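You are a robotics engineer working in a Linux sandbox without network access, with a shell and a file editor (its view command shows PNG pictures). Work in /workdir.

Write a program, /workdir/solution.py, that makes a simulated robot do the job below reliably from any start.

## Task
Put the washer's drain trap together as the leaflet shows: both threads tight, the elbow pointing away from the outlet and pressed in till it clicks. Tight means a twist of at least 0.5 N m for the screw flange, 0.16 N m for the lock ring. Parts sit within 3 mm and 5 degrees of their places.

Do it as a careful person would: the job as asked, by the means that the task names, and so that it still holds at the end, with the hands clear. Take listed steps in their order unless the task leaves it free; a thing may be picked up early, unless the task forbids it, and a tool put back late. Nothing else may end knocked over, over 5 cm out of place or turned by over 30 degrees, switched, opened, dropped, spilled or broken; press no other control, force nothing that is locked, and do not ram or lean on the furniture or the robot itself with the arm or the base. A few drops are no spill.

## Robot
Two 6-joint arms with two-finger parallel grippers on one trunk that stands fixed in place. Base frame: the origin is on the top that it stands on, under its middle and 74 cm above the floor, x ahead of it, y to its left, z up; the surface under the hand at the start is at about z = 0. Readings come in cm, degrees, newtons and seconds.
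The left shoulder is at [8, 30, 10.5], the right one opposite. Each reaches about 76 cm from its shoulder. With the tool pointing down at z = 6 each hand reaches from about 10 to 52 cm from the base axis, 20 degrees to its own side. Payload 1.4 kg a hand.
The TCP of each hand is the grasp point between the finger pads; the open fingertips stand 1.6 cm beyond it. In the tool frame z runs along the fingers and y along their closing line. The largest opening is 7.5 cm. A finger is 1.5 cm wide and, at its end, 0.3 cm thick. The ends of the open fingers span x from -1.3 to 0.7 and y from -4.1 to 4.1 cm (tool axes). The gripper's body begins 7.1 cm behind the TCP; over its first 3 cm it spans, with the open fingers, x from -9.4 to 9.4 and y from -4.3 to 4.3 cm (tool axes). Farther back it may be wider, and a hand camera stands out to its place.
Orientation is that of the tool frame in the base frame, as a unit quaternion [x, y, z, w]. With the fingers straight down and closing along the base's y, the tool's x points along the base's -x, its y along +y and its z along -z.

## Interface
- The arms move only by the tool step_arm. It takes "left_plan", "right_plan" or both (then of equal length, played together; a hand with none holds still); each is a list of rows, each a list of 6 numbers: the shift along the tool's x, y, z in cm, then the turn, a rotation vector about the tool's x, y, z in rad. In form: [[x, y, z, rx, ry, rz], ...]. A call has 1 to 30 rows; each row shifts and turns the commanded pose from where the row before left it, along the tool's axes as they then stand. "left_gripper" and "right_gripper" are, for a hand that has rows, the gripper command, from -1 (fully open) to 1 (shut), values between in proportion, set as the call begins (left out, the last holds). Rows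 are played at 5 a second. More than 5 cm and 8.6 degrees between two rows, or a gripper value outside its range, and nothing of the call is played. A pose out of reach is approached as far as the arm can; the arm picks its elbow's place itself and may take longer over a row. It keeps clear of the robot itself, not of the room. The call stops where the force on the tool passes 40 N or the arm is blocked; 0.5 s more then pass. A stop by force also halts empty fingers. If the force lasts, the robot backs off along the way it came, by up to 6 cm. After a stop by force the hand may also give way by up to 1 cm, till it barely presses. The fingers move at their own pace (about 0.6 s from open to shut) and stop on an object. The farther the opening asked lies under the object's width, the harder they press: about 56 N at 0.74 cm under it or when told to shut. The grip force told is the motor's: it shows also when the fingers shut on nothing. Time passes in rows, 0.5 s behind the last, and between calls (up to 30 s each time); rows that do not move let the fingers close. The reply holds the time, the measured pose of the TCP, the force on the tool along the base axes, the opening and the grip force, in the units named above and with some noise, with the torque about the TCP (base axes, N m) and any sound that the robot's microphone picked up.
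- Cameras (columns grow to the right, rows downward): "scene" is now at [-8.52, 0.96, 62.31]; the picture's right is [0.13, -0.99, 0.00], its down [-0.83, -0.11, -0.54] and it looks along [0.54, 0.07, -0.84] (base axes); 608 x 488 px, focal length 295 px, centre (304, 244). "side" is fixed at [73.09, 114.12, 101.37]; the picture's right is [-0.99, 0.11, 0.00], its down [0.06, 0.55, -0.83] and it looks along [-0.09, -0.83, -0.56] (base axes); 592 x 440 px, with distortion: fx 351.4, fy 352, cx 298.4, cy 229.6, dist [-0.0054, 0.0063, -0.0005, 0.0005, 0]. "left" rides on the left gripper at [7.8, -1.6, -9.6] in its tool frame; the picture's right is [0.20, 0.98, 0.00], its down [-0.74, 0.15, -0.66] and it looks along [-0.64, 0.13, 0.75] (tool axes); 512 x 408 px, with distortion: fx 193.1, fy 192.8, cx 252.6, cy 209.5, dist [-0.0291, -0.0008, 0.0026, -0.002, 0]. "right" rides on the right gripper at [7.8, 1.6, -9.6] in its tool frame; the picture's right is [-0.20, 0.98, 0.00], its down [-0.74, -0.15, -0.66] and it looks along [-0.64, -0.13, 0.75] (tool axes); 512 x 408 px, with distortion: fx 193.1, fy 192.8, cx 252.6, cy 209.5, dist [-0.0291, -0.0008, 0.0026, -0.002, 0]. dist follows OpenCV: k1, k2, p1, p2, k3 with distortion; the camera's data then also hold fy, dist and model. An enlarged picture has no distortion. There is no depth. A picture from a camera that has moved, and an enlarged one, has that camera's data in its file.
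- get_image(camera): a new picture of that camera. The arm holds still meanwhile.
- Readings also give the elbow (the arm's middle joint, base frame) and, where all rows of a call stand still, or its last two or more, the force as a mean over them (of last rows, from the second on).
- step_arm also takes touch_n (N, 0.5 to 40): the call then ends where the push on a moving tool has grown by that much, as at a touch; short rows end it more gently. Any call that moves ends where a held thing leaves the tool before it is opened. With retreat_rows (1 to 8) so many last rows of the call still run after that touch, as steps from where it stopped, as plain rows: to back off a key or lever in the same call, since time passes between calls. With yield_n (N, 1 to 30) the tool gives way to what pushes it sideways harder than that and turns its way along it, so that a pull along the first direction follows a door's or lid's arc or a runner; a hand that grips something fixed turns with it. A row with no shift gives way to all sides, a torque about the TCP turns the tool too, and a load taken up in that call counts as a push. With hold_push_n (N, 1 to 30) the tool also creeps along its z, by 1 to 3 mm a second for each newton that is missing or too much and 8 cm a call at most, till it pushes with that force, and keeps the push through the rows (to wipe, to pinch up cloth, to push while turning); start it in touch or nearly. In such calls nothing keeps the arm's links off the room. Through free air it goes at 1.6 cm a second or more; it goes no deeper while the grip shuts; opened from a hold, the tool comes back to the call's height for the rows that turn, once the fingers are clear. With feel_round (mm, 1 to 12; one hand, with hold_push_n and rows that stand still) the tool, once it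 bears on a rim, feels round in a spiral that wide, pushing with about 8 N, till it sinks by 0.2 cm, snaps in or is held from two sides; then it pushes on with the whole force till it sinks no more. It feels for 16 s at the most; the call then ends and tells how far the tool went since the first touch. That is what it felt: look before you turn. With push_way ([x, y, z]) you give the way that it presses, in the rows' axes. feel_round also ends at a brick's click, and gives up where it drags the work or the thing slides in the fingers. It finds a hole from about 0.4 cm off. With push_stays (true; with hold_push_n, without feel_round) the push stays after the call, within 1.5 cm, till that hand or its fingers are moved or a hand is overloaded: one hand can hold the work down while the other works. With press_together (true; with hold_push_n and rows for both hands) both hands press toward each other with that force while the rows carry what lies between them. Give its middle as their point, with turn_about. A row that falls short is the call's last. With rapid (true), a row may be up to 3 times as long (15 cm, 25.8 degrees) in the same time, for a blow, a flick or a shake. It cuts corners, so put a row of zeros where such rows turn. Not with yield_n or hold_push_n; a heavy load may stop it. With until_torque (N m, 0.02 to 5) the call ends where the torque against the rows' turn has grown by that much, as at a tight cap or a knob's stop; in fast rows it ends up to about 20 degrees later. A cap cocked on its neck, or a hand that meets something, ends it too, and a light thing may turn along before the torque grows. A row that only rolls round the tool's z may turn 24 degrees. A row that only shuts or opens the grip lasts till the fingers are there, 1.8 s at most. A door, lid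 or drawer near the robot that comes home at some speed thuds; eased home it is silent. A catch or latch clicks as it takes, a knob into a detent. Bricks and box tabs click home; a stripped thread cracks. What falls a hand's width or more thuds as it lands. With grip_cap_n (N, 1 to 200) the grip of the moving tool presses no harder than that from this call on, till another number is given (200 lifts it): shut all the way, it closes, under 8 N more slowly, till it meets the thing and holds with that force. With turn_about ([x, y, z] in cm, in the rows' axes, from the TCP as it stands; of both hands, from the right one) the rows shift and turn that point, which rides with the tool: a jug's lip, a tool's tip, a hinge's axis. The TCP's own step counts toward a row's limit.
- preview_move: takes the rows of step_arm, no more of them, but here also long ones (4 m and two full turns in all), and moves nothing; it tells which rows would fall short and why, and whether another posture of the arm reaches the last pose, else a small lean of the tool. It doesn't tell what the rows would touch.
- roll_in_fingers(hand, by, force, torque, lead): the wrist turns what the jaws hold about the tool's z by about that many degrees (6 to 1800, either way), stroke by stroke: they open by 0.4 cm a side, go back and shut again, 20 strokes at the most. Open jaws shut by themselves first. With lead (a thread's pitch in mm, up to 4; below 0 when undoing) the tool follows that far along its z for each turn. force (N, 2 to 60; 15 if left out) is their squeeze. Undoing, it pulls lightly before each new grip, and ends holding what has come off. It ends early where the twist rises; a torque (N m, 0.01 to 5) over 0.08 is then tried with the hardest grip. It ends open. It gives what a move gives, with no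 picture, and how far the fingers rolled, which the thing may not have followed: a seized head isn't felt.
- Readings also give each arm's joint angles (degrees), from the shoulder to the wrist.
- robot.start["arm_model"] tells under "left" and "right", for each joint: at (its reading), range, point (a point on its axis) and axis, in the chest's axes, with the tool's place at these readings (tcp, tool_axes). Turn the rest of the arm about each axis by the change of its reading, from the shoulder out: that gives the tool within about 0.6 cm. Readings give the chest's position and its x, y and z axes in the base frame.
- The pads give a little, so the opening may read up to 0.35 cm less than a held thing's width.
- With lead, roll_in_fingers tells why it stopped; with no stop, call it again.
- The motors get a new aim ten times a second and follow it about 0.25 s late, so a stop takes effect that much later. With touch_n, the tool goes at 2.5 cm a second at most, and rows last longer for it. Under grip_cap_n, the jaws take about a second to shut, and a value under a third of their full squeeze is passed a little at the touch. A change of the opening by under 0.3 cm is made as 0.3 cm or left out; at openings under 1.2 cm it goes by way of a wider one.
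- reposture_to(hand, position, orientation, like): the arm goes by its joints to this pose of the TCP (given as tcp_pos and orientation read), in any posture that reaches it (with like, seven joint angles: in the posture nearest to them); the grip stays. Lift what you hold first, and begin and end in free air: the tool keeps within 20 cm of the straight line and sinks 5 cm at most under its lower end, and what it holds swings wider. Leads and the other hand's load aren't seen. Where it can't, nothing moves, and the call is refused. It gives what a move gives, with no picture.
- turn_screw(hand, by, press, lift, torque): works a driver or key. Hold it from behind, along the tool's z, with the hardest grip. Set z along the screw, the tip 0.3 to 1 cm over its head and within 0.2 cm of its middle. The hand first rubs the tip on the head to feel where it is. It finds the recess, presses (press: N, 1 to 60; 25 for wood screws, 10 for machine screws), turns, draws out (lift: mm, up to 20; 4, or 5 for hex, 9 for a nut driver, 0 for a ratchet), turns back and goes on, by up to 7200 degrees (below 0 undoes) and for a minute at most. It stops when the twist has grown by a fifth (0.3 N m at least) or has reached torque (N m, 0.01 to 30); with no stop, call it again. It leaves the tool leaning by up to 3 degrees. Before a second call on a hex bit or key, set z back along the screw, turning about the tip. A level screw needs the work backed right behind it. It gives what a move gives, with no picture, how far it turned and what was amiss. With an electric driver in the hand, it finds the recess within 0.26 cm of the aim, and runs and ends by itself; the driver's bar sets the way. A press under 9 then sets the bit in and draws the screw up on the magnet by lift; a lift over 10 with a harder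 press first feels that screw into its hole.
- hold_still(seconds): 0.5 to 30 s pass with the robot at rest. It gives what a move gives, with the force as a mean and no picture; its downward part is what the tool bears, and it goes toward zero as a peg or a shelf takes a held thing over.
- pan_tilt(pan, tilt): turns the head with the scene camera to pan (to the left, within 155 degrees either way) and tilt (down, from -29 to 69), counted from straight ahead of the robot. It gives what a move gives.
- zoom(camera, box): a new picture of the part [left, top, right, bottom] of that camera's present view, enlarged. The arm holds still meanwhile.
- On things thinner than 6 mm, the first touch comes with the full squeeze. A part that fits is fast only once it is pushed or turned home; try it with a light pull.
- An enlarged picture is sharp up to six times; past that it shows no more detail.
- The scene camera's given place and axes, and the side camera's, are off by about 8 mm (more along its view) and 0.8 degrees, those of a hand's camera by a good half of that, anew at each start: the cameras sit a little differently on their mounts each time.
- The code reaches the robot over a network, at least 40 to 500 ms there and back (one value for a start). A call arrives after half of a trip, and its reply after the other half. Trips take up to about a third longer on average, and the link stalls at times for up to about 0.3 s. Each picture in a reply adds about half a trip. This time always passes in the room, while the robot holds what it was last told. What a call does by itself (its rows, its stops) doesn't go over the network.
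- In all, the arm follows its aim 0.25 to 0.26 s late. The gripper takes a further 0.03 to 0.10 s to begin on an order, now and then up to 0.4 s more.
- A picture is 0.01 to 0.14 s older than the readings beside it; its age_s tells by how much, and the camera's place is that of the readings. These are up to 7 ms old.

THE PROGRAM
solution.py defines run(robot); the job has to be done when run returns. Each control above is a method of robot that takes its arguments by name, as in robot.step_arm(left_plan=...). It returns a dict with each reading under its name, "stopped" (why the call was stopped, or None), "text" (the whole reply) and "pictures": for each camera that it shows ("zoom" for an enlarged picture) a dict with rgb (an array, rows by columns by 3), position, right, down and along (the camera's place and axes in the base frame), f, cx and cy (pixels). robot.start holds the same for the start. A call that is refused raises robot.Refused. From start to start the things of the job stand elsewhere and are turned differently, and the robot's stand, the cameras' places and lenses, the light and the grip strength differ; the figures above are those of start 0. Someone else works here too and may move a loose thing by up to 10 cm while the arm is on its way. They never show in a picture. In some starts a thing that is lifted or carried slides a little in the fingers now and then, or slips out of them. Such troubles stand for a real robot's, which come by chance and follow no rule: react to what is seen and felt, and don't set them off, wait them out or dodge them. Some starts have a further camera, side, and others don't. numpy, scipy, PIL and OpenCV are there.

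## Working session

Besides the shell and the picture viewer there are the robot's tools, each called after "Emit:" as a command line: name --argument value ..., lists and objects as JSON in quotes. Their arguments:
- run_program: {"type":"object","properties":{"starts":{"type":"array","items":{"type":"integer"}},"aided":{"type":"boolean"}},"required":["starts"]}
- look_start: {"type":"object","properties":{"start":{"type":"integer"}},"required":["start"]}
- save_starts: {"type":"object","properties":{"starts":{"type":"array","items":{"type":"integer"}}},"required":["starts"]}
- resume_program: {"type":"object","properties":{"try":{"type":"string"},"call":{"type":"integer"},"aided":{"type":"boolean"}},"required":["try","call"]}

Start 0 reads:
t: 0.0
left_tcp_pos: [39.83, 29.38, 11.34]
left_orientation: [-0.001, 1.0, -0.005, -0.005]
left_wrist_force: [-0.2, -0.4, 0.2]
left_torque: [0.02, 0.02, 0.01]
left_gripper_width: 7.5
left_grasp_force: 0.1
left_joint angles: [0.6, 25.2, 0.0, 76.4, 79.0, 89.3, 0.8]
left_elbow: [19.21, 29.8, 34.42]
right_tcp_pos: [39.8, -29.48, 12.17]
right_orientation: [0.003, 1.0, 0.006, -0.011]
right_wrist_force: [-0.7, 0.3, 0.0]
right_torque: [-0.01, 0.0, -0.01]
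right_gripper_width: 7.5
right_grasp_force: 0.0
right_joint angles: [0.4, 26.0, 0.0, 73.5, 81.8, 89.3, 0.8]
right_elbow: [19.59, -29.88, 34.2]
chest position: [0.01, 0.0, 10.51]
chest axes: [[1.0, 0.0, 0.0], [0.0, 1.0, 0.0], [0.0, 0.0, 1.0]]
head pan, tilt: [7.3, 57.2]
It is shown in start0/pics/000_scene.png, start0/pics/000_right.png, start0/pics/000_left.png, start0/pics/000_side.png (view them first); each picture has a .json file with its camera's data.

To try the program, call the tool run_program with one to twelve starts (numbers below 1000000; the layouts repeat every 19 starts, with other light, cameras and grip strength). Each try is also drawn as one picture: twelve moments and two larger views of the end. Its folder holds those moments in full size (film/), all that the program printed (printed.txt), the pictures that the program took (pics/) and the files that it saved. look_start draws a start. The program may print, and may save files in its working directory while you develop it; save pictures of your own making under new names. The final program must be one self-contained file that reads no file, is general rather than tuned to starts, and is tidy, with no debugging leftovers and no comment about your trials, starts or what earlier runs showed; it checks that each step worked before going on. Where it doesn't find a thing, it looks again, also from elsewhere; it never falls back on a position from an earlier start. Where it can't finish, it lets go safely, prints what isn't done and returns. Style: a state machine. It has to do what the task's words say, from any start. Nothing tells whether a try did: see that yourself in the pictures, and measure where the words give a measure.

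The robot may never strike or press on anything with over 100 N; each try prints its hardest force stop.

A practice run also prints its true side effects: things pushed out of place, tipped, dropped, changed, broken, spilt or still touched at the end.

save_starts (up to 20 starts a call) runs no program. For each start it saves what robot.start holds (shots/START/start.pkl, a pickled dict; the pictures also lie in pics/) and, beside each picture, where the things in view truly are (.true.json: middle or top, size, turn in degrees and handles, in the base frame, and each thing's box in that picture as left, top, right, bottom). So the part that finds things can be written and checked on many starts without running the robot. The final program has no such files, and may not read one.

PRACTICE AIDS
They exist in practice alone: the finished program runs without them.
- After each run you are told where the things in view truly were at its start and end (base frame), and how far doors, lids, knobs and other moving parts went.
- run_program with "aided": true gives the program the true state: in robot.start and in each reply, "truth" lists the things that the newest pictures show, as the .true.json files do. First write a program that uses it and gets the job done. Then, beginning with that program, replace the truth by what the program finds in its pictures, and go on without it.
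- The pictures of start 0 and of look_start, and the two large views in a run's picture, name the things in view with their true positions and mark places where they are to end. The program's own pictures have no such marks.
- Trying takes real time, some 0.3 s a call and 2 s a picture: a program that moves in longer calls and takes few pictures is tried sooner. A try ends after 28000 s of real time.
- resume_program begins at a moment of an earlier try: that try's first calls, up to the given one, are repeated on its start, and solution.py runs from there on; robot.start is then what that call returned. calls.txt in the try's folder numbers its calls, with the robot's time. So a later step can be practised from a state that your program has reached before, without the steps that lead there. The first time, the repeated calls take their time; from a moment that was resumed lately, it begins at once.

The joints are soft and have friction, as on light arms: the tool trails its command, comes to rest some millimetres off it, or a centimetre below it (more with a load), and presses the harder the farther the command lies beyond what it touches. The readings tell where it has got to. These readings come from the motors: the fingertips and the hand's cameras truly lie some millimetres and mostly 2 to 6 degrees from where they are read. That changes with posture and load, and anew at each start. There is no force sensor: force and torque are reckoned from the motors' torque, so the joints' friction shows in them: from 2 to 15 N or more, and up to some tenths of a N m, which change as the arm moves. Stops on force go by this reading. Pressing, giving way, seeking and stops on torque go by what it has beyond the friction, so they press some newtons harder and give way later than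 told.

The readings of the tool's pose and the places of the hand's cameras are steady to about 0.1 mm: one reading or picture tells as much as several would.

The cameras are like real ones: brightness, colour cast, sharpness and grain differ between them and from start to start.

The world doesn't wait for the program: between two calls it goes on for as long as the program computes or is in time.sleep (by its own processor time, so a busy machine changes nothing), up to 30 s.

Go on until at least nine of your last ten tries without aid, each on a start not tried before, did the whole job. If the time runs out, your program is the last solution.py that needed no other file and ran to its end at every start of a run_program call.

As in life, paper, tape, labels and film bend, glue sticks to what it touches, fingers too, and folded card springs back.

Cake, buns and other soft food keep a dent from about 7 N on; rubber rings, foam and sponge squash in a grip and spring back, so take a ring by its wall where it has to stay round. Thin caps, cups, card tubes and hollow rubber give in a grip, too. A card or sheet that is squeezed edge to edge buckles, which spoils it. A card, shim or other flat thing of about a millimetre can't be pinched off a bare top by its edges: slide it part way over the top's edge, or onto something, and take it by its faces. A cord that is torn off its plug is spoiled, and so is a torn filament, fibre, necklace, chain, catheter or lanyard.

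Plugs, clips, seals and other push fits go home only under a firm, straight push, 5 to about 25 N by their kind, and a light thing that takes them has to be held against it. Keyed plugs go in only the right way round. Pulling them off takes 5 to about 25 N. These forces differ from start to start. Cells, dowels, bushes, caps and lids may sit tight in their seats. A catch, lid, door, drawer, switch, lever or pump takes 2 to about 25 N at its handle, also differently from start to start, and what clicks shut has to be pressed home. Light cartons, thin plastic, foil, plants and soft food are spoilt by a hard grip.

```bash
cd /workdir; ls -laR . | head -50; cat start0/pics/*.json; nproc; free -g; python3 -c "import numpy, scipy, cv2, PIL; print(numpy.__version__, scipy.__version__, cv2.__version__, PIL.__version__)"
```

```text
.:
total 16
drwxr-xr-x  4 agent agent 4096 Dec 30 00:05 .
drwxr-xr-x 22 root  root  4096 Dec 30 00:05 ..
drwxr-xr-x  2 agent agent 4096 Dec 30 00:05 pics
drwxr-xr-x  3 agent agent 4096 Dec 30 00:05 start0

./pics:
total 8
drwxr-xr-x 2 agent agent 4096 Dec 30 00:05 .
drwxr-xr-x 4 agent agent 4096 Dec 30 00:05 ..

./start0:
total 12
drwxr-xr-x 3 agent agent 4096 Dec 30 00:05 .
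drwxr-xr-x 4 agent agent 4096 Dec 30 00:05 ..
drwxr-xr-x 2 agent agent 4096 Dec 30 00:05 pics

./start0/pics:
total 1608
drwxr-xr-x 2 agent agent   4096 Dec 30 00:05 .
drwxr-xr-x 3 agent agent   4096 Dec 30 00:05 ..
-rw-r--r-- 1 agent agent    273 Jan  1  1970 000_left.json
-rw-r--r-- 1 agent agent 333721 Jan  1  1970 000_left.png
-rw-r--r-- 1 agent agent    272 Jan  1  1970 000_right.json
-rw-r--r-- 1 agent agent 294180 Jan  1  1970 000_right.png
-rw-r--r-- 1 agent agent    194 Jan  1  1970 000_scene.json
-rw-r--r-- 1 agent agent 522471 Jan  1  1970 000_scene.png
-rw-r--r-- 1 agent agent    275 Jan  1  1970 000_side.json
-rw-r--r-- 1 agent agent 464282 Jan  1  1970 000_side.png
{"position": [32.07, 27.75, 21.04], "right": [-0.2057, 0.9786, -0.0093], "down": [0.745, 0.1628, 0.6469], "along": [0.6345, 0.126, -0.7625], "f": 193.1, "cx": 252.6, "cy": 209.5, "fy": 192.8, "dist": [-0.0291, -0.0008, 0.0026, -0.002, 0], "model": "radial", "age_s": 0.112}{"position": [32.21, -27.96, 22.04], "right": [0.2087, 0.9779, 0.0064], "down": [0.7522, -0.1648, 0.638], "along": [0.6249, -0.1283, -0.77], "f": 193.1, "cx": 252.6, "cy": 209.5, "fy": 192.8, "dist": [-0.0291, -0.0008, 0.0026, -0.002, 0], "model": "radial", "age_s": 0.12}{"position": [-8.52, 0.96, 62.31], "right": [0.1272, -0.9919, 0.0], "down": [-0.8336, -0.1069, -0.5419], "along": [0.5375, 0.0689, -0.8405], "f": 294.8, "cx": 304.0, "cy": 244.0, "age_s": 0.109}{"position": [73.09, 114.12, 101.37], "right": [-0.9935, 0.1135, 0.0], "down": [0.063, 0.5516, -0.8317], "along": [-0.0944, -0.8264, -0.5552], "f": 351.4, "cx": 298.4, "cy": 229.6, "fy": 352.0, "dist": [-0.0054, 0.0063, -0.0005, 0.0005, 0], "model": "radial", "age_s": 0.104}2
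               total        used        free      shared  buff/cache   available
Mem:               3           0           3           0           0           3
Swap:              0           0           0
2.3.5 1.16.1 4.12.0 12.3.0
```

View /workdir/start0/pics/000_scene.png

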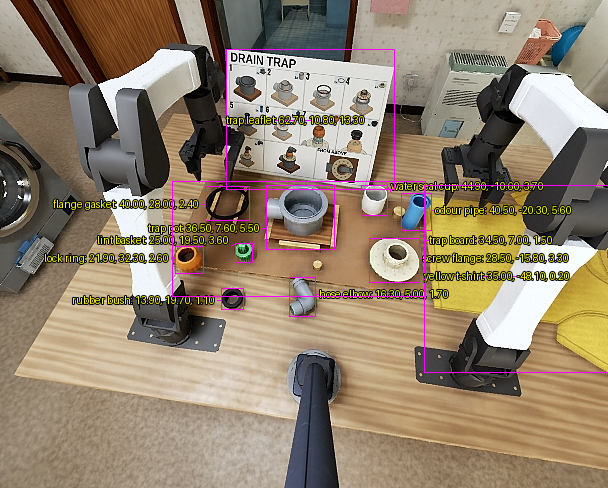

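View /workdir/start0/pics/000_right.png

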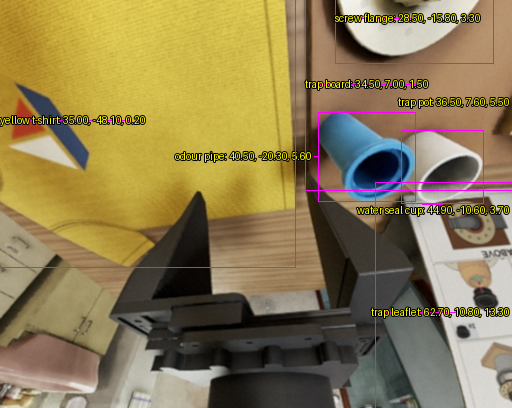

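View /workdir/start0/pics/000_left.png

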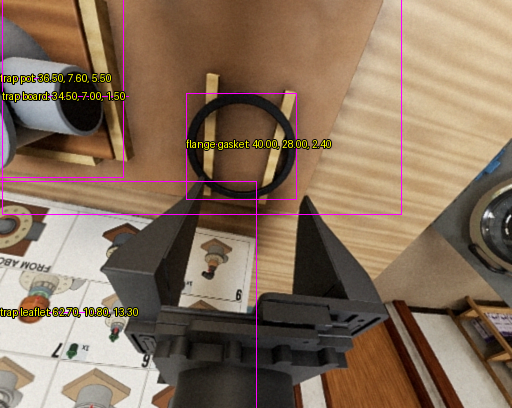

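View /workdir/start0/pics/000_side.png

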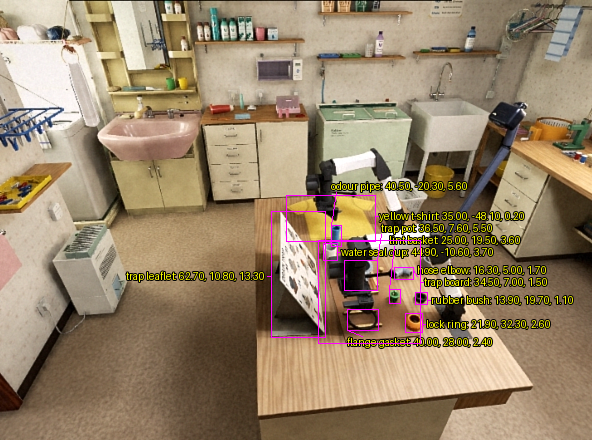

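```bash
cd /workdir; cat > solution.py <<'EOF'
import numpy as np
def run(robot):
    print({k:(v if k not in('pictures',) else list(v)) for k,v in robot.start.items()})
    print([m for m in dir(robot) if not m.startswith('_')])
    for box in ([220,40,400,190],[225,55,315,125],[305,55,395,125],[225,95,315,165],[305,95,395,165],[230,130,320,195],[300,125,390,195],
                [255,175,355,255],[195,170,275,234],[165,225,265,305],[210,260,330,330],[350,175,440,245],[355,225,435,289]):
        r=robot.zoom(camera='scene',box=box)
    print(r['text'])
    print({k:(v if k!='rgb' else v.shape) for k,v in r['pictures']['zoom'].items()})
EOF
```

```text
(no output)
```

Emit:
run_program --starts '[0]' --aided true

```text
start 0: the program ran to its end; ended at 1 s after 13 calls; force stops 0; side effects: none; picture: runs/001_start0/film.png
truly, at the start (base frame, cm): water seal cup middle [44.9, -10.6, 3.7], turned 0.0 degrees; flange gasket middle [40.0, 28.0, 2.4], turned -90.0 degrees; odour pipe middle [40.5, -20.3, 5.6], turned -37.0 degrees; lint basket middle [25.0, 19.5, 3.6], turned -90.0 degrees; rubber bush middle [13.9, 19.7, 1.1], turned -38.0 degrees; screw flange middle [28.5, -15.8, 3.3], turned -90.0 degrees; lock ring middle [21.9, 32.3, 2.6], turned -96.0 degrees; hose elbow middle [16.3, 5.0, 1.7], turned 36.0 degrees; yellow t-shirt middle [35.0, -48.1, 0.2], its own corners (two of the hem, then the upper outer ends) [[51.7, -25.0, 0.2], [18.4, -25.0, 0.2], [9.8, -59.6, 0.3], [60.2, -59.6, 0.3]], the middle of its top edge [35.0, -68.4, 0.2], 100% lying open; trap pot middle [36.5, 7.6, 5.5], turned -90.0 degrees; trap board middle [34.5, 7.0, 1.5], turned -90.0 degrees; trap leaflet middle [62.7, 10.8, 13.3], turned -94.0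 degrees
truly, at the end (base frame, cm): water seal cup middle [44.9, -10.6, 3.7], turned 0.0 degrees; flange gasket middle [40.0, 28.0, 2.4], turned -90.0 degrees; odour pipe middle [40.5, -20.3, 5.6], turned -37.0 degrees; lint basket middle [25.0, 19.5, 3.6], turned -90.0 degrees; rubber bush middle [13.9, 19.7, 1.1], turned -38.0 degrees; screw flange middle [28.5, -15.8, 3.3], turned -90.0 degrees; lock ring middle [21.9, 32.3, 2.6], turned -96.0 degrees; hose elbow middle [16.3, 5.0, 1.7], turned 36.0 degrees; yellow t-shirt middle [35.0, -48.1, 0.2], its own corners (two of the hem, then the upper outer ends) [[51.7, -25.0, 0.2], [18.4, -25.0, 0.2], [9.8, -59.6, 0.3], [60.2, -59.6, 0.3]], the middle of its top edge [35.0, -68.4, 0.2], 100% lying open; trap pot middle [36.5, 7.6, 5.5], turned -90.0 degrees; trap board middle [34.5, 7.0, 1.5], turned -90.0 degrees; trap leaflet middle [62.7, 10.8, 13.3], turned -94.0 degrees
ot_top_z': [-0.4, 3.9]}, {'name': 'yellow t-shirt', 'centre': [35.0, -48.1, 0.2], 'corners': [[60.2, -59.6, 0.3], [51.7, -25.0, 0.2], [18.4, -25.0, 0.2], [9.8, -59.6, 0.3]], 'top_z': 0.8, 'own_corners': [[51.7, -25.0, 0.2], [18.4, -25.0, 0.2], [9.8, -59.6, 0.3], [60.2, -59.6, 0.3]], 'lies_open': 1.0, 'neck': [35.0, -68.4, 0.2]}, {'name': 'trap pot', 'centre': [36.5, 7.6, 5.5], 'size': [16.2, 13.0, 9.2], 'yaw': -90.0, 'tilt': 0, 'foot_top_z': [0.9, 10.1]}, {'name': 'trap board', 'centre': [34.5, 7.0, 1.5], 'size': [60.0, 27.0, 2.9], 'yaw': -90.0, 'tilt': 0, 'foot_top_z': [0.0, 2.9]}, {'name': 'trap leaflet', 'centre': [62.7, 10.8, 13.3], 'size': [42.0, 19.3, 26.5], 'yaw': -94.0, 'tilt': 0, 'foot_top_z': [0.0, 26.5]}], 'pictures': ['scene', 'right', 'left', 'side'], 'arm_model': {'left': {'at': [0.64, 25.22, 0.01, 76.39, 78.96, 89.35, 0.79], 'range':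 [[-148.0, 173.0], [-88.0, 118.0], [0.0, 0.0], [2.0, 175.0], [-88.0, 88.0], [2.0, 178.0], [-118.0, 118.0]], 'point': [[6.0, 30.0, -4.09], [8.0, 29.98, 0.0], [8.0, 29.98, 0.0], [19.25, 29.85, 23.89], [44.45, 29.57, 24.84], [48.33, 29.53, 17.4], [44.34, 29.53, 13.91]], 'axis': [[0.0, 0.0, -1.0], [0.0112, 0.9999, 0.0], [0.0, 0.0, 0.0], [0.0112, 0.9999, 0.0], [0.0112, 0.9999, 0.0], [0.9999, -0.0112, -0.0098], [0.01, 0.0112, 0.9999]], 'slides': [False, False, False, False, False, False, False], 'tcp': [39.81, 29.37, 0.85], 'tool_axes': [[-0.9999, -0.0026, 0.01], [-0.0027, 0.9999, -0.0112], [-0.01, -0.0112, -0.9999]]}, 'right': {'at': [0.43, 25.99, 0.0, 73.51, 81.76, 89.33, 0.76], 'range': [[-148.0, 173.0], [-88.0, 118.0], [0.0, 0.0], [2.0, 175.0], [-88.0, 88.0], [2.0, 178.0], [-118.0, 118.0]], 'point': [[6.0, -30.0, -4.09], [8.0, -29.98, 0.0], [8.0, -29.98, 0.0], [19.57, -29.9, 23.73], [44.72, -29.71, 25.61], [48.51, -29.68, 18.12], [44.48, -29.67, 14.68]], 'axis': [[0.0, 0.0, 1.0], [-0.0075, 1.0, 0.0], [0.0, 0.0, 0.0], [-0.0075, 1.0, 0.0], [-0.0075, 1.0, 0.0], [-0.9997, -0.0075, 0.022], [-0.0221, 0.0116, -0.9997]], 'slides': [False, False, False, False, False, False, False], 'tcp': [39.79, -29.49, 1.68], 'tool_axes': [[-0.9997, 0.0058, 0.0221], [0.0061, 0.9999, 0.0115], [-0.0221, 0.0116, -0.9997]]}}}
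['Refused', 'start']
7.60 times; it has an f, cx and cy of its own
{'position': array([-8.52,  0.96, 62.31]), 'right': array([ 0.1272, -0.9919,  0.    ]), 'down': array([-0.8336, -0.1069, -0.5419]), 'along': array([ 0.5375,  0.0689, -0.8405]), 'f': 2240.7, 'cx': -387.6, 'cy': 145.2, 'age_s': 0.107, 'rgb': (488, 608, 3)}
```

Emit:
save_starts --starts '[0,1,2,3,4,5,6,7,8,9,10,11,12,13,14,15,16,17,18]'

```text
shots/0: start.pkl, pics/000_scene.true.json, pics/000_right.true.json, pics/000_left.true.json, pics/000_side.true.json
shots/1: start.pkl, pics/000_scene.true.json, pics/000_right.true.json, pics/000_left.true.json, pics/000_side.true.json
shots/2: start.pkl, pics/000_scene.true.json, pics/000_right.true.json, pics/000_left.true.json, pics/000_side.true.json
shots/3: start.pkl, pics/000_scene.true.json, pics/000_right.true.json, pics/000_left.true.json, pics/000_side.true.json
shots/4: start.pkl, pics/000_scene.true.json, pics/000_right.true.json, pics/000_left.true.json, pics/000_side.true.json
shots/5: start.pkl, pics/000_scene.true.json, pics/000_right.true.json, pics/000_left.true.json, pics/000_side.true.json
shots/6: start.pkl, pics/000_scene.true.json, pics/000_right.true.json, pics/000_left.true.json, pics/000_side.true.json
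shots/7: start.pkl, pics/000_scene.true.json, pics/000_right.true.json, pics/000_left.true.json, pics/000_side.true.json
shots/8: start.pkl, pics/000_scene.true.json, pics/000_right.true.json, pics/000_left.true.json, pics/000_side.true.json
shots/9: start.pkl, pics/000_scene.true.json, pics/000_right.true.json, pics/000_left.true.json, pics/000_side.true.json
shots/10: start.pkl, pics/000_scene.true.json, pics/000_right.true.json, pics/000_left.true.json, pics/000_side.true.json
shots/11: start.pkl, pics/000_scene.true.json, pics/000_right.true.json, pics/000_left.true.json, pics/000_side.true.json
shots/12: start.pkl, pics/000_scene.true.json, pics/000_right.true.json, pics/000_left.true.json, pics/000_side.true.json
shots/13: start.pkl, pics/000_scene.true.json, pics/000_right.true.json, pics/000_left.true.json, pics/000_side.true.json
shots/14: start.pkl, pics/000_scene.true.json, pics/000_right.true.json, pics/000_left.true.json, pics/000_side.true.json
shots/15: start.pkl, pics/000_scene.true.json, pics/000_right.true.json, pics/000_left.true.json, pics/000_side.true.json
shots/16: start.pkl, pics/000_scene.true.json, pics/000_right.true.json, pics/000_left.true.json, pics/000_side.true.json
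shots/17: start.pkl, pics/000_scene.true.json, pics/000_right.true.json, pics/000_left.true.json, pics/000_side.true.json
shots/18: start.pkl, pics/000_scene.true.json, pics/000_right.true.json, pics/000_left.true.json, pics/000_side.true.json
```

```bash
cd /workdir; ls -R runs | head -60; cat runs/001_start0/calls.txt; cat shots/0/pics/000_scene.true.json; head -c 3500 runs/001_start0/printed.txt
```

```text
runs:
001_start0

runs/001_start0:
calls.txt
film
film.png
pics
printed.txt
solution.py

runs/001_start0/film:
00_0s.png
01_0s.png
02_0s.png
03_0s.png
04_0s.png
05_0s.png
06_1s.png
07_1s.png
08_1s.png
09_1s.png
10_1s.png
11_1s.png

runs/001_start0/pics:
000_left.json
000_left.png
000_right.json
000_right.png
000_scene.json
000_scene.png
000_side.json
000_side.png
001_zoom.json
001_zoom.png
002_zoom.json
002_zoom.png
003_zoom.json
003_zoom.png
004_zoom.json
004_zoom.png
005_zoom.json
005_zoom.png
006_zoom.json
006_zoom.png
007_zoom.json
007_zoom.png
008_zoom.json
008_zoom.png
009_zoom.json
009_zoom.png
010_zoom.json
010_zoom.png
011_zoom.json
011_zoom.png
012_zoom.json
012_zoom.png
013_zoom.json
013_zoom.png
1 0.1 s zoom
2 0.2 s zoom
3 0.3 s zoom
4 0.4 s zoom
5 0.5 s zoom
6 0.6 s zoom
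7 0.7 s zoom
8 0.8 s zoom
9 0.9 s zoom
10 1.0 s zoom
11 1.1 s zoom
12 1.2 s zoom
13 1.3 s zoom
{"time_s": 0.0, "things": [{"name": "water seal cup", "centre": [44.9, -10.6, 3.7], "size": [5.8, 5.8, 5.6], "yaw": 0.0, "tilt": 0, "foot_top_z": [0.9, 6.5], "box": [361, 185, 387, 215]}, {"name": "flange gasket", "centre": [40.0, 28.0, 2.4], "size": [11.4, 11.3, 0.6], "yaw": -90.0, "tilt": 0, "foot_top_z": [2.1, 2.7], "box": [205, 186, 249, 220]}, {"name": "odour pipe", "centre": [40.5, -20.3, 5.6], "size": [4.8, 4.7, 9.4], "yaw": -37.0, "tilt": 0, "foot_top_z": [0.9, 10.3], "box": [401, 193, 431, 230]}, {"name": "lint basket", "centre": [25.0, 19.5, 3.6], "size": [3.9, 3.8, 5.3], "yaw": -90.0, "tilt": 0, "foot_top_z": [0.9, 6.2], "box": [235, 243, 252, 262]}, {"name": "rubber bush", "centre": [13.9, 19.7, 1.1], "size": [4.6, 4.5, 2.2], "yaw": -38.0, "tilt": 0, "foot_top_z": [0.0, 2.2], "box": [221, 288, 243, 309]}, {"name": "screw flange", "centre": [28.5, -15.8, 3.3], "size": [11.6, 11.5, 4.8], "yaw": -90.0, "tilt": 0, "foot_top_z": [0.9, 5.7], "box": [369, 238, 419, 282]}, {"name": "lock ring", "centre": [21.9, 32.3, 2.6], "size": [6.0, 5.8, 3.4], "yaw": -96.0, "tilt": 0, "foot_top_z": [0.9, 4.3], "box": [175, 246, 203, 273]}, {"name": "hose elbow", "centre": [16.3, 5.0, 1.7], "size": [7.8, 3.6, 6.1], "yaw": 36.0, "tilt": 97, "foot_top_z": [-0.4, 3.9], "box": [289, 277, 315, 316]}, {"name": "yellow t-shirt", "centre": [35.0, -48.1, 0.2], "corners": [[60.2, -59.6, 0.3], [51.7, -25.0, 0.2], [18.4, -25.0, 0.2], [9.8, -59.6, 0.3]], "top_z": 0.8, "own_corners": [[51.7, -25.0, 0.2], [18.4, -25.0, 0.2], [9.8, -59.6, 0.3], [60.2, -59.6, 0.3]], "lies_open": 1.0, "neck": [35.0, -68.4, 0.2], "box": [424, 185, 608, 372]}, {"name": "trap pot", "centre": [36.5, 7.6, 5.5], "size": [16.2,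 13.0, 9.2], "yaw": -90.0, "tilt": 0, "foot_top_z": [0.9, 10.1], "box": [266, 185, 334, 249]}, {"name": "trap board", "centre": [34.5, 7.0, 1.5], "size": [60.0, 27.0, 2.9], "yaw": -90.0, "tilt": 0, "foot_top_z": [0.0, 2.9], "box": [172, 181, 425, 296]}, {"name": "trap leaflet", "centre": [62.7, 10.8, 13.3], "size": [42.0, 19.3, 26.5], "yaw": -94.0, "tilt": 0, "foot_top_z": [0.0, 26.5], "box": [226, 49, 394, 189]}]}{'stopped': None, 'text': 't: 0.0\nleft_tcp_pos: [39.83, 29.38, 11.34]\nleft_orientation: [-0.001, 1.0, -0.005, -0.005]\nleft_wrist_force: [-0.2, -0.4, 0.2]\nleft_torque: [0.02, 0.02, 0.01]\nleft_gripper_width: 7.5\nleft_grasp_force: 0.1\nleft_joint angles: [0.6, 25.2, 0.0, 76.4, 79.0, 89.3, 0.8]\nleft_elbow: [19.21, 29.8, 34.42]\nright_tcp_pos: [39.8, -29.48, 12.17]\nright_orientation: [0.003, 1.0, 0.006, -0.011]\nright_wrist_force: [-0.7, 0.3, 0.0]\nright_torque: [-0.01, 0.0, -0.01]\nright_gripper_width: 7.5\nright_grasp_force: 0.0\nright_joint angles: [0.4, 26.0, 0.0, 73.5, 81.8, 89.3, 0.8]\nright_elbow: [19.59, -29.88, 34.2]\nchest position: [0.01, 0.0, 10.51]\nchest axes: [[1.0, 0.0, 0.0], [0.0, 1.0, 0.0], [0.0, 0.0, 1.0]]\nhead pan, tilt: [7.3, 57.2]', 't': 0.0, 'left_tcp_pos': [39.83, 29.38, 11.34], 'left_orientation': [-0.001, 1.0, -0.005, -0.005], 'left_wrist_force': [-0.2, -0.4, 0.2], 'left_torque': [0.02, 0.02, 0.01], 'left_gripper_width': 7.5, 'left_grasp_force': 0.1, 'left_joint angles': [0.6, 25.2, 0.0, 76.4, 79.0, 89.3, 0.8], 'left_elbow': [19.21, 29.8, 34.42], 'right_tcp_pos': [39.8, -29.48, 12.17], 'right_orientation': [0.003, 1.0, 0.006, -0.011], 'right_wrist_force': [-0.7, 0.3, 0.0], 'right_torque': [-0.01, 0.0, -0.01], 'right_gripper_width': 7.5, 'right_grasp_force': 0.0, 'right_joint angles': [0.4, 26.0, 0.0, 73.5, 81.8, 89.3, 0.8], 'right_elbow':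 [19.59, -29.88, 34.2], 'chest position': [0.01, 0.0, 10.51], 'chest axes': [[1.0, 0.0, 0.0], [0.0, 1.0, 0.0], [0.0, 0.0, 1.0]], 'head pan, tilt': [7.3, 57.2], 'truth': [{'name': 'water seal cup', 'centre': [44.9, -10.6, 3.7], 'size': [5.8, 5.8, 5.6], 'yaw': 0.0, 'tilt': 0, 'foot_top_z': [0.9, 6.5]}, {'name': 'flange gasket', 'centre': [40.0, 28.0, 2.4], 'size': [11.4, 11.3, 0.6], 'yaw': -90.0, 'tilt': 0, 'foot_top_z': [2.1, 2.7]}, {'name': 'odour pipe', 'centre': [40.5, -20.3, 5.6], 'size': [4.8, 4.7, 9.4], 'yaw': -37.0, 'tilt': 0, 'foot_top_z': [0.9, 10.3]}, {'name': 'lint basket', 'centre': [25.0, 19.5, 3.6], 'size': [3.9, 3.8, 5.3], 'yaw': -90.0, 'tilt': 0, 'foot_top_z': [0.9, 6.2]}, {'name': 'rubber bush', 'centre': [13.9, 19.7, 1.1], 'size': [4.6, 4.5, 2.2], 'yaw': -38.0, 'tilt': 0, 'foot_top_z': [0.0, 2.2]}, {'name': 'screw flange', 'centre': [28.5, -15.8, 3.3], 'size': [11.6, 11.5, 4.8], 'yaw': -90.0, 'tilt': 0, 'foot_top_z': [0.9, 5.7]}, {'name': 'lock ring', 'centre': [21.9, 32.3, 2.6], 'size': [6.0, 5.8, 3.4], 'yaw': -96.0, 'tilt': 0, 'foot_top_z': [0.9, 4.3]}, {'name': 'hose elbow', 'centre': [16.3, 5.0, 1.7], 'size': [7.8, 3.6, 6.1], 'yaw': 36.0, 'tilt': 97, 'foot_top_z': [-0.4, 3.9]}, {'name': 'yellow t-shirt', 'centre': [35.0, -48.1, 0.2], 'corners': [[60.2, -59.6, 0.3], [51.7, -25.0, 0.2], [18.4, -25.0, 0.2], [9.8, -59.6, 0.3]], 'top_z': 0.8, 'own_corners': [[51.7, -25.0, 0.2], [18.4, -25.0, 0.2], [9.8, -59.6, 0.3], [60.2, -59.6, 0.3]], 'lies_open': 1.0, 'neck': [35.0, -68.4, 0.2]}, {'name': 'trap pot', 'centre': [36.5, 7.6, 5.5], 'size': [16.2, 13.0, 9.2], 'yaw': -90.0, 'tilt': 0, 'foot_top_z': [0.9, 10.1]}, {'name': 'trap board', 'centre': [34.5, 7.0, 1.5], 'size': [60.0, 27.0, 2.9], 'yaw': -90.0, 'tilt': 0, 'foot_top_z': [0.0, 2.9]}, {'name': 'trap leaflet',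 'centre': [62.7, 10.8, 13.3], 'size': [42.0, 19.3, 26.5], 'yaw': -94.0, 'tilt': 0, 'foot_top_z': [0.0, 26.5]}], 'pictures': ['scene', 'right', 'left', 'side'], 'arm_model': {'left': {'at': [0.64, 25.22, 0.01, 76.39, 78.96, 89.35, 0.79], 'range': [[-148.0, 173.0], [-88.0, 118.0], [0.0, 0.0], [2.0, 175.
```

View /workdir/runs/001_start0/pics/001_zoom.png

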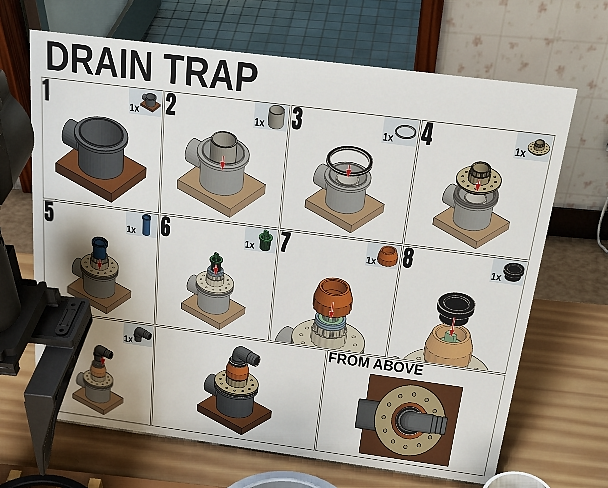

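```bash
cd /workdir; mkdir -p tmp; cat > mont.py <<'EOF'
import sys, cv2, numpy as np
def mont(files, out, cols=2, scale=1.0, labels=None):
    ims=[cv2.imread(f) if isinstance(f,str) else f for f in files]
    ims=[cv2.resize(i,None,fx=scale,fy=scale,interpolation=cv2.INTER_AREA if scale<1 else cv2.INTER_CUBIC) for i in ims]
    h=max(i.shape[0] for i in ims); w=max(i.shape[1] for i in ims)
    rows=(len(ims)+cols-1)//cols
    M=np.zeros((rows*h,cols*w,3),np.uint8)
    for k,i in enumerate(ims):
        r,c=divmod(k,cols); M[r*h:r*h+i.shape[0],c*w:c*w+i.shape[1]]=i
        lab=labels[k] if labels else (files[k].split('/')[-1][:-4] if isinstance(files[k],str) else '')
        cv2.putText(M,lab,(c*w+4,r*h+14),cv2.FONT_HERSHEY_SIMPLEX,0.45,(0,0,0),3)
        cv2.putText(M,lab,(c*w+4,r*h+14),cv2.FONT_HERSHEY_SIMPLEX,0.45,(0,255,255),1)
    cv2.imwrite(out,M)
if __name__=='__main__':
    mont(sys.argv[4:],sys.argv[1],int(sys.argv[2]),float(sys.argv[3]))
EOF
P=runs/001_start0/pics; python3 mont.py tmp/a.png 2 1 $P/00[2-7]_zoom.png; python3 mont.py tmp/b.png 2 1 $P/00[89]_zoom.png $P/01[0-3]_zoom.png
```

```text
(no output)
```

View /workdir/tmp/a.png

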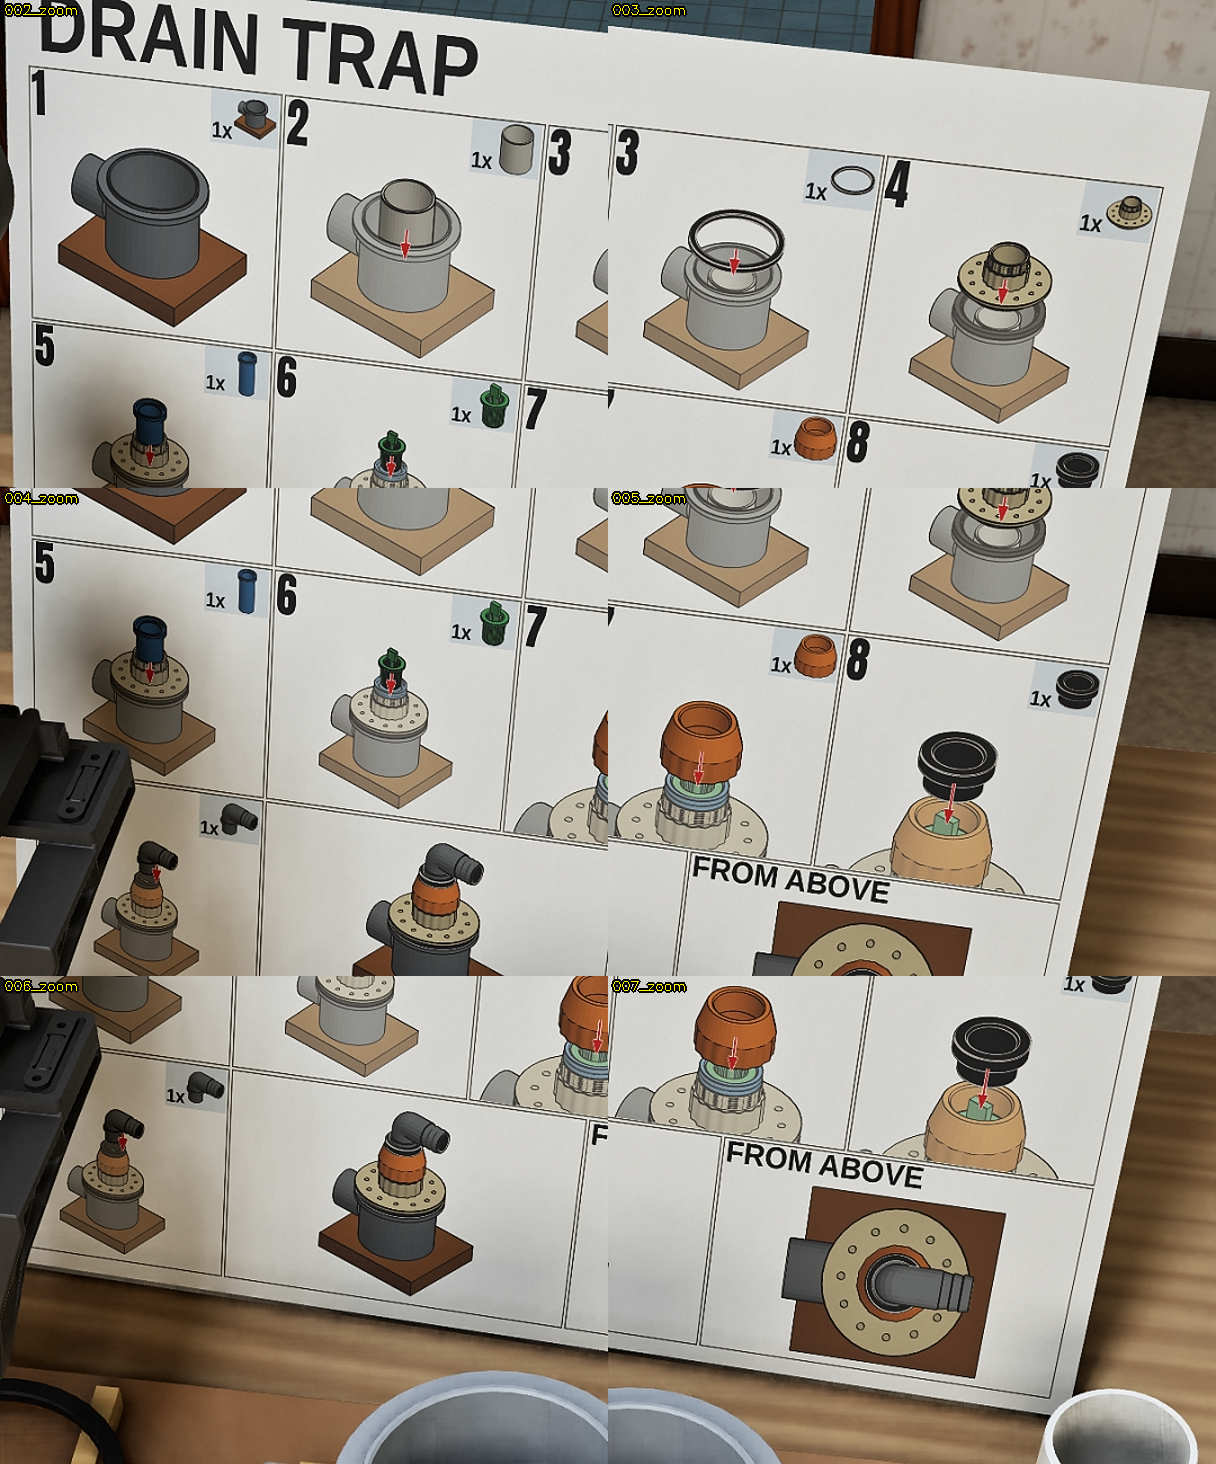

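View /workdir/tmp/b.png

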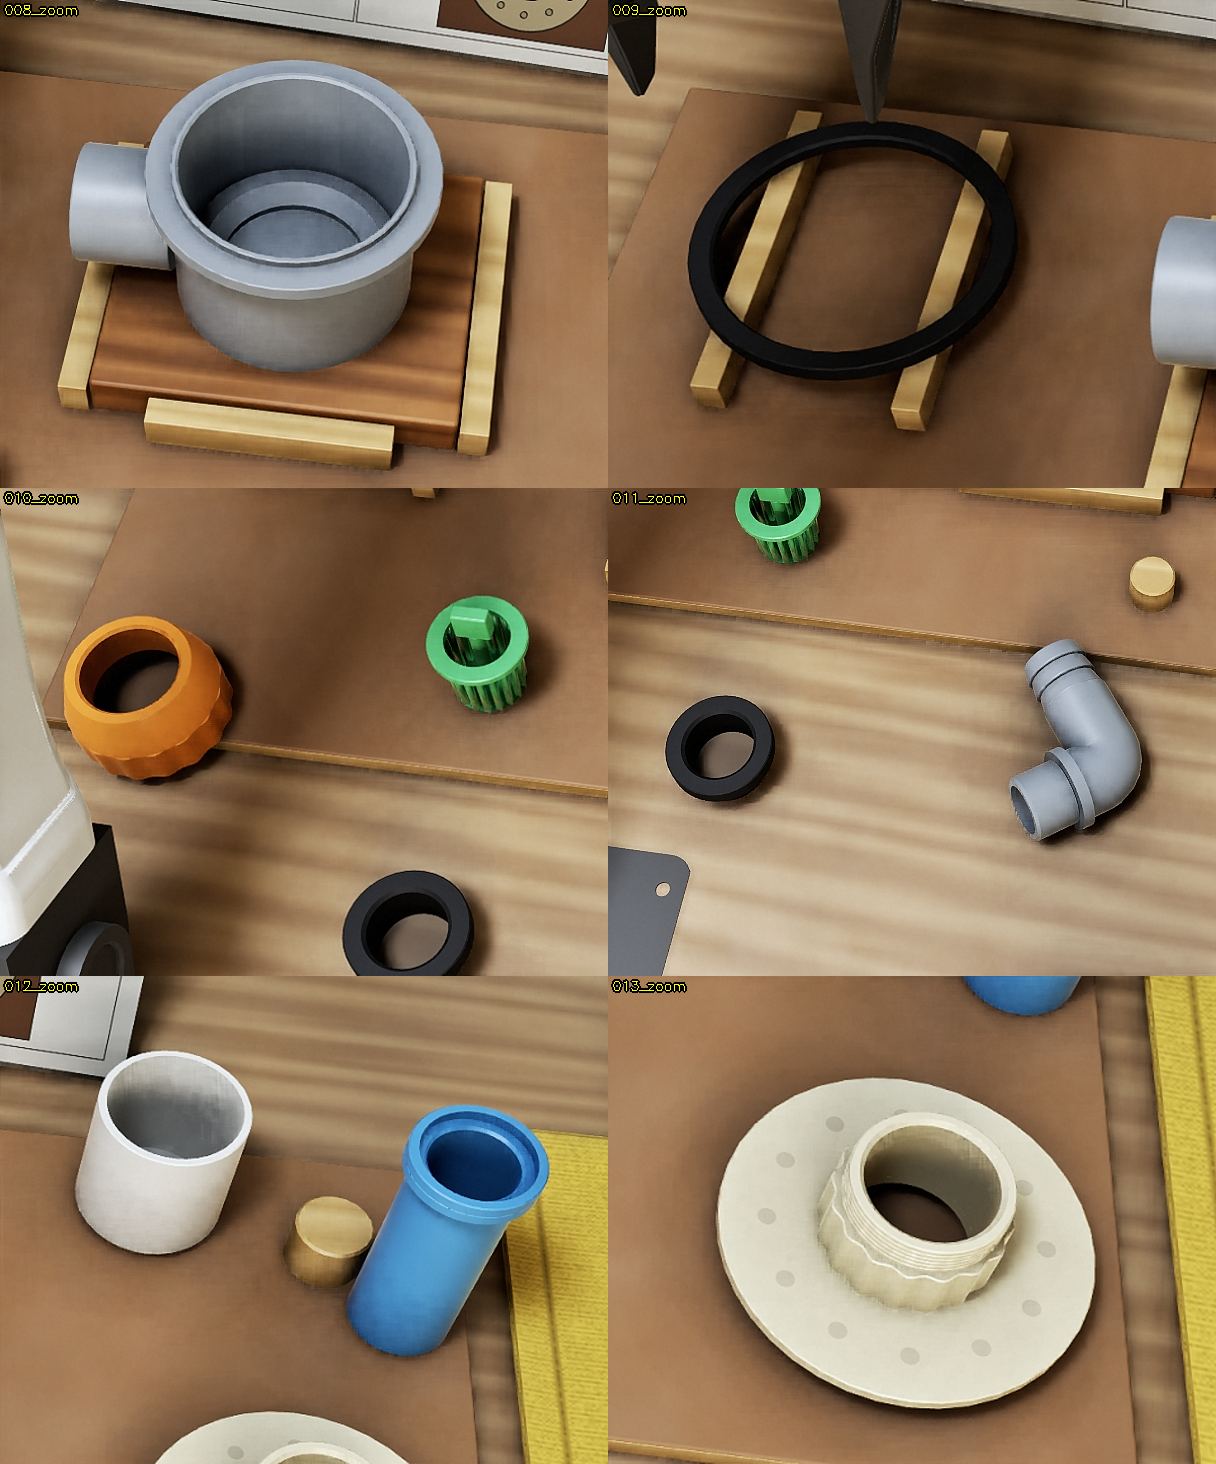

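```bash
cd /workdir; cat > tmp/l.py <<'EOF'
import json,pickle,cv2,sys
sys.path.insert(0,'.')
from mont import mont
ims=[]
for s in range(19):
    d=pickle.load(open(f'shots/{s}/start.pkl','rb'))
    T={}
    for c in d['pictures']:
        for t in json.load(open(f'shots/{s}/pics/000_{c}.true.json'))['things']: T[t['name']]=t
    print('start',s,list(d['pictures']),d['head pan, tilt'],d['pictures']['scene']['position'],round(d['pictures']['scene']['f']),d['left_tcp_pos'],d['right_tcp_pos'],d['chest position'])
    for n in sorted(T):
        t=T[n]; print('    ',n,t['centre'],t.get('size'),t.get('yaw'),t.get('tilt'),t.get('foot_top_z'))
    ims.append(cv2.cvtColor(d['pictures']['scene']['rgb'],cv2.COLOR_RGB2BGR))
mont(ims[:6],'tmp/a.png',3,1,[str(i) for i in range(6)])
mont(ims[6:12],'tmp/b.png',3,1,[str(i) for i in range(6,12)])
mont(ims[12:],'tmp/c.png',3,1,[str(i) for i in range(12,19)])
EOF
python3 tmp/l.py
```

```text
start 0 ['scene', 'right', 'left', 'side'] [7.3, 57.2] [-8.52  0.96 62.31] 295 [39.83, 29.38, 11.34] [39.8, -29.48, 12.17] [0.01, 0.0, 10.51]
     flange gasket [40.0, 28.0, 2.4] [11.4, 11.3, 0.6] -90.0 0 [2.1, 2.7]
     hose elbow [16.3, 5.0, 1.7] [7.8, 3.6, 6.1] 36.0 97 [-0.4, 3.9]
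     lint basket [25.0, 19.5, 3.6] [3.9, 3.8, 5.3] -90.0 0 [0.9, 6.2]
     lock ring [21.9, 32.3, 2.6] [6.0, 5.8, 3.4] -96.0 0 [0.9, 4.3]
     odour pipe [40.5, -20.3, 5.6] [4.8, 4.7, 9.4] -37.0 0 [0.9, 10.3]
     rubber bush [13.9, 19.7, 1.1] [4.6, 4.5, 2.2] -38.0 0 [0.0, 2.2]
     screw flange [28.5, -15.8, 3.3] [11.6, 11.5, 4.8] -90.0 0 [0.9, 5.7]
     trap board [34.5, 7.0, 1.5] [60.0, 27.0, 2.9] -90.0 0 [0.0, 2.9]
     trap leaflet [62.7, 10.8, 13.3] [42.0, 19.3, 26.5] -94.0 0 [0.0, 26.5]
     trap pot [36.5, 7.6, 5.5] [16.2, 13.0, 9.2] -90.0 0 [0.9, 10.1]
     water seal cup [44.9, -10.6, 3.7] [5.8, 5.8, 5.6] 0.0 0 [0.9, 6.5]
     yellow t-shirt [35.0, -48.1, 0.2] None None None None
start 1 ['scene', 'right', 'left', 'side'] [3.1, 60.0] [-8.82  0.38 61.95] 261 [39.81, 29.43, 11.54] [39.84, -29.61, 12.65] [0.01, 0.0, 10.52]
     clothes tray [65.6, 7.2, -16.7] [29.0, 25.0, 2.5] -90.0 0 [-18.0, -15.5]
     flange gasket [40.0, 18.0, 2.4] [11.4, 11.3, 0.6] -90.0 0 [2.1, 2.7]
     hose elbow [18.2, -8.0, 1.6] [7.8, 3.6, 6.1] 113.0 80 [-1.2, 4.5]
     lint basket [15.0, 6.8, 2.7] [3.9, 3.8, 5.3] 78.0 0 [0.0, 5.3]
     lock ring [22.7, 21.5, 2.6] [6.0, 5.8, 3.4] -70.0 0 [0.9, 4.3]
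     odour pipe [41.3, -31.1, 5.6] [4.8, 4.7, 9.4] 15.0 0 [0.9, 10.3]
     rubber bush [11.1, -0.9, 1.1] [4.6, 4.5, 2.2] 92.0 0 [0.0, 2.2]
     screw flange [28.5, -25.8, 3.3] [11.6, 11.5, 4.8] -90.0 0 [0.9, 5.7]
     trap board [34.5, -3.0, 1.5] [60.0, 27.0, 2.9] -90.0 0 [0.0, 2.9]
     trap leaflet [60.7, -10.9, 13.3] [42.0, 19.3, 26.5] -90.0 0 [0.0, 26.5]
     trap pot [36.5, -2.4, 5.5] [16.2, 13.0, 9.2] -90.0 0 [0.9, 10.1]
     water seal cup [44.3, -20.8, 3.7] [5.8, 5.8, 5.6] 12.0 0 [0.9, 6.5]
     yellow t-shirt [35.0, -58.1, 0.2] None None None None
start 2 ['scene', 'right', 'left', 'side'] [-3.7, 57.5] [-8.51 -0.48 62.26] 291 [39.81, 29.45, 10.73] [39.83, -29.45, 12.42] [-0.01, -0.0, 10.51]
     flange gasket [40.0, 18.0, 2.4] [11.4, 11.3, 0.6] -90.0 0 [2.1, 2.7]
     hose elbow [15.6, -13.4, 1.7] [7.8, 3.6, 6.1] -74.0 97 [-0.4, 3.9]
     lint basket [22.8, 9.2, 3.6] [3.9, 3.8, 5.3] -26.0 0 [0.9, 6.2]
     lock ring [26.5, 25.1, 2.6] [6.0, 5.8, 3.4] 139.0 0 [0.9, 4.3]
     odour pipe [43.0, -27.5, 5.6] [4.8, 4.7, 9.4] -89.0 0 [0.9, 10.3]
     rubber bush [17.8, -3.0, 1.1] [4.6, 4.5, 2.2] -125.0 0 [0.0, 2.2]
     screw flange [28.5, -25.8, 3.3] [11.6, 11.5, 4.8] -90.0 0 [0.9, 5.7]
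     trap board [34.5, -3.0, 1.5] [60.0, 27.0, 2.9] -90.0 0 [0.0, 2.9]
     trap leaflet [63.5, 2.4, 13.3] [42.0, 19.3, 26.5] -95.0 0 [0.0, 26.5]
     trap pot [36.5, -2.4, 5.5] [16.2, 13.0, 9.2] -90.0 0 [0.9, 10.1]
     water seal cup [39.3, -16.1, 3.7] [5.8, 5.8, 5.6] 78.0 0 [0.9, 6.5]
     yellow t-shirt [35.0, -58.1, 0.2] None None None None
start 3 ['scene', 'right', 'left', 'side'] [6.2, 58.1] [-8.61  0.8  62.19] 234 [39.69, 29.42, 11.41] [39.87, -29.48, 12.17] [-0.01, -0.02, 10.48]
     flange gasket [40.0, 28.0, 2.4] [11.4, 11.3, 0.6] -90.0 0 [2.1, 2.7]
     hose elbow [15.2, -0.5, 1.7] [7.8, 3.6, 6.1] 28.0 97 [-0.4, 3.9]
     lint basket [15.8, 18.5, 1.8] [3.9, 3.8, 5.3] -94.0 80 [-1.3, 4.9]
     lock ring [19.7, 34.7, 2.3] [6.0, 5.8, 3.4] 161.0 13 [-0.1, 4.7]
     odour pipe [32.4, -8.1, 5.6] [4.8, 4.7, 9.4] 96.0 0 [0.9, 10.3]
     rubber bush [18.2, 8.7, 1.1] [4.6, 4.5, 2.2] 106.0 0 [0.0, 2.2]
     screw flange [20.0, -15.7, 3.2] [11.6, 11.5, 4.8] 116.0 11 [-0.6, 6.9]
     trap board [34.5, 7.0, 1.5] [60.0, 27.0, 2.9] -90.0 0 [0.0, 2.9]
     trap leaflet [61.7, 14.8, 13.3] [42.0, 19.3, 26.5] -90.0 0 [0.0, 26.5]
     trap pot [36.5, 7.6, 5.5] [16.2, 13.0, 9.2] -90.0 0 [0.9, 10.1]
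     water seal cup [44.7, -8.7, 3.7] [5.8, 5.8, 5.6] 51.0 0 [0.9, 6.5]
     yellow t-shirt [35.0, -48.1, 0.2] None None None NoneTraceback (most recent call last):
  File "/workdir/tmp/l.py", line 10, in <module>
    print('start',s,list(d['pictures']),d['head pan, tilt'],d['pictures']['scene']['position'],round(d['pictures']['scene']['f']),d['left_tcp_pos'],d['right_tcp_pos'],d['chest position'])
                                        ~^^^^^^^^^^^^^^^^^^
KeyError: 'head pan, tilt'
```

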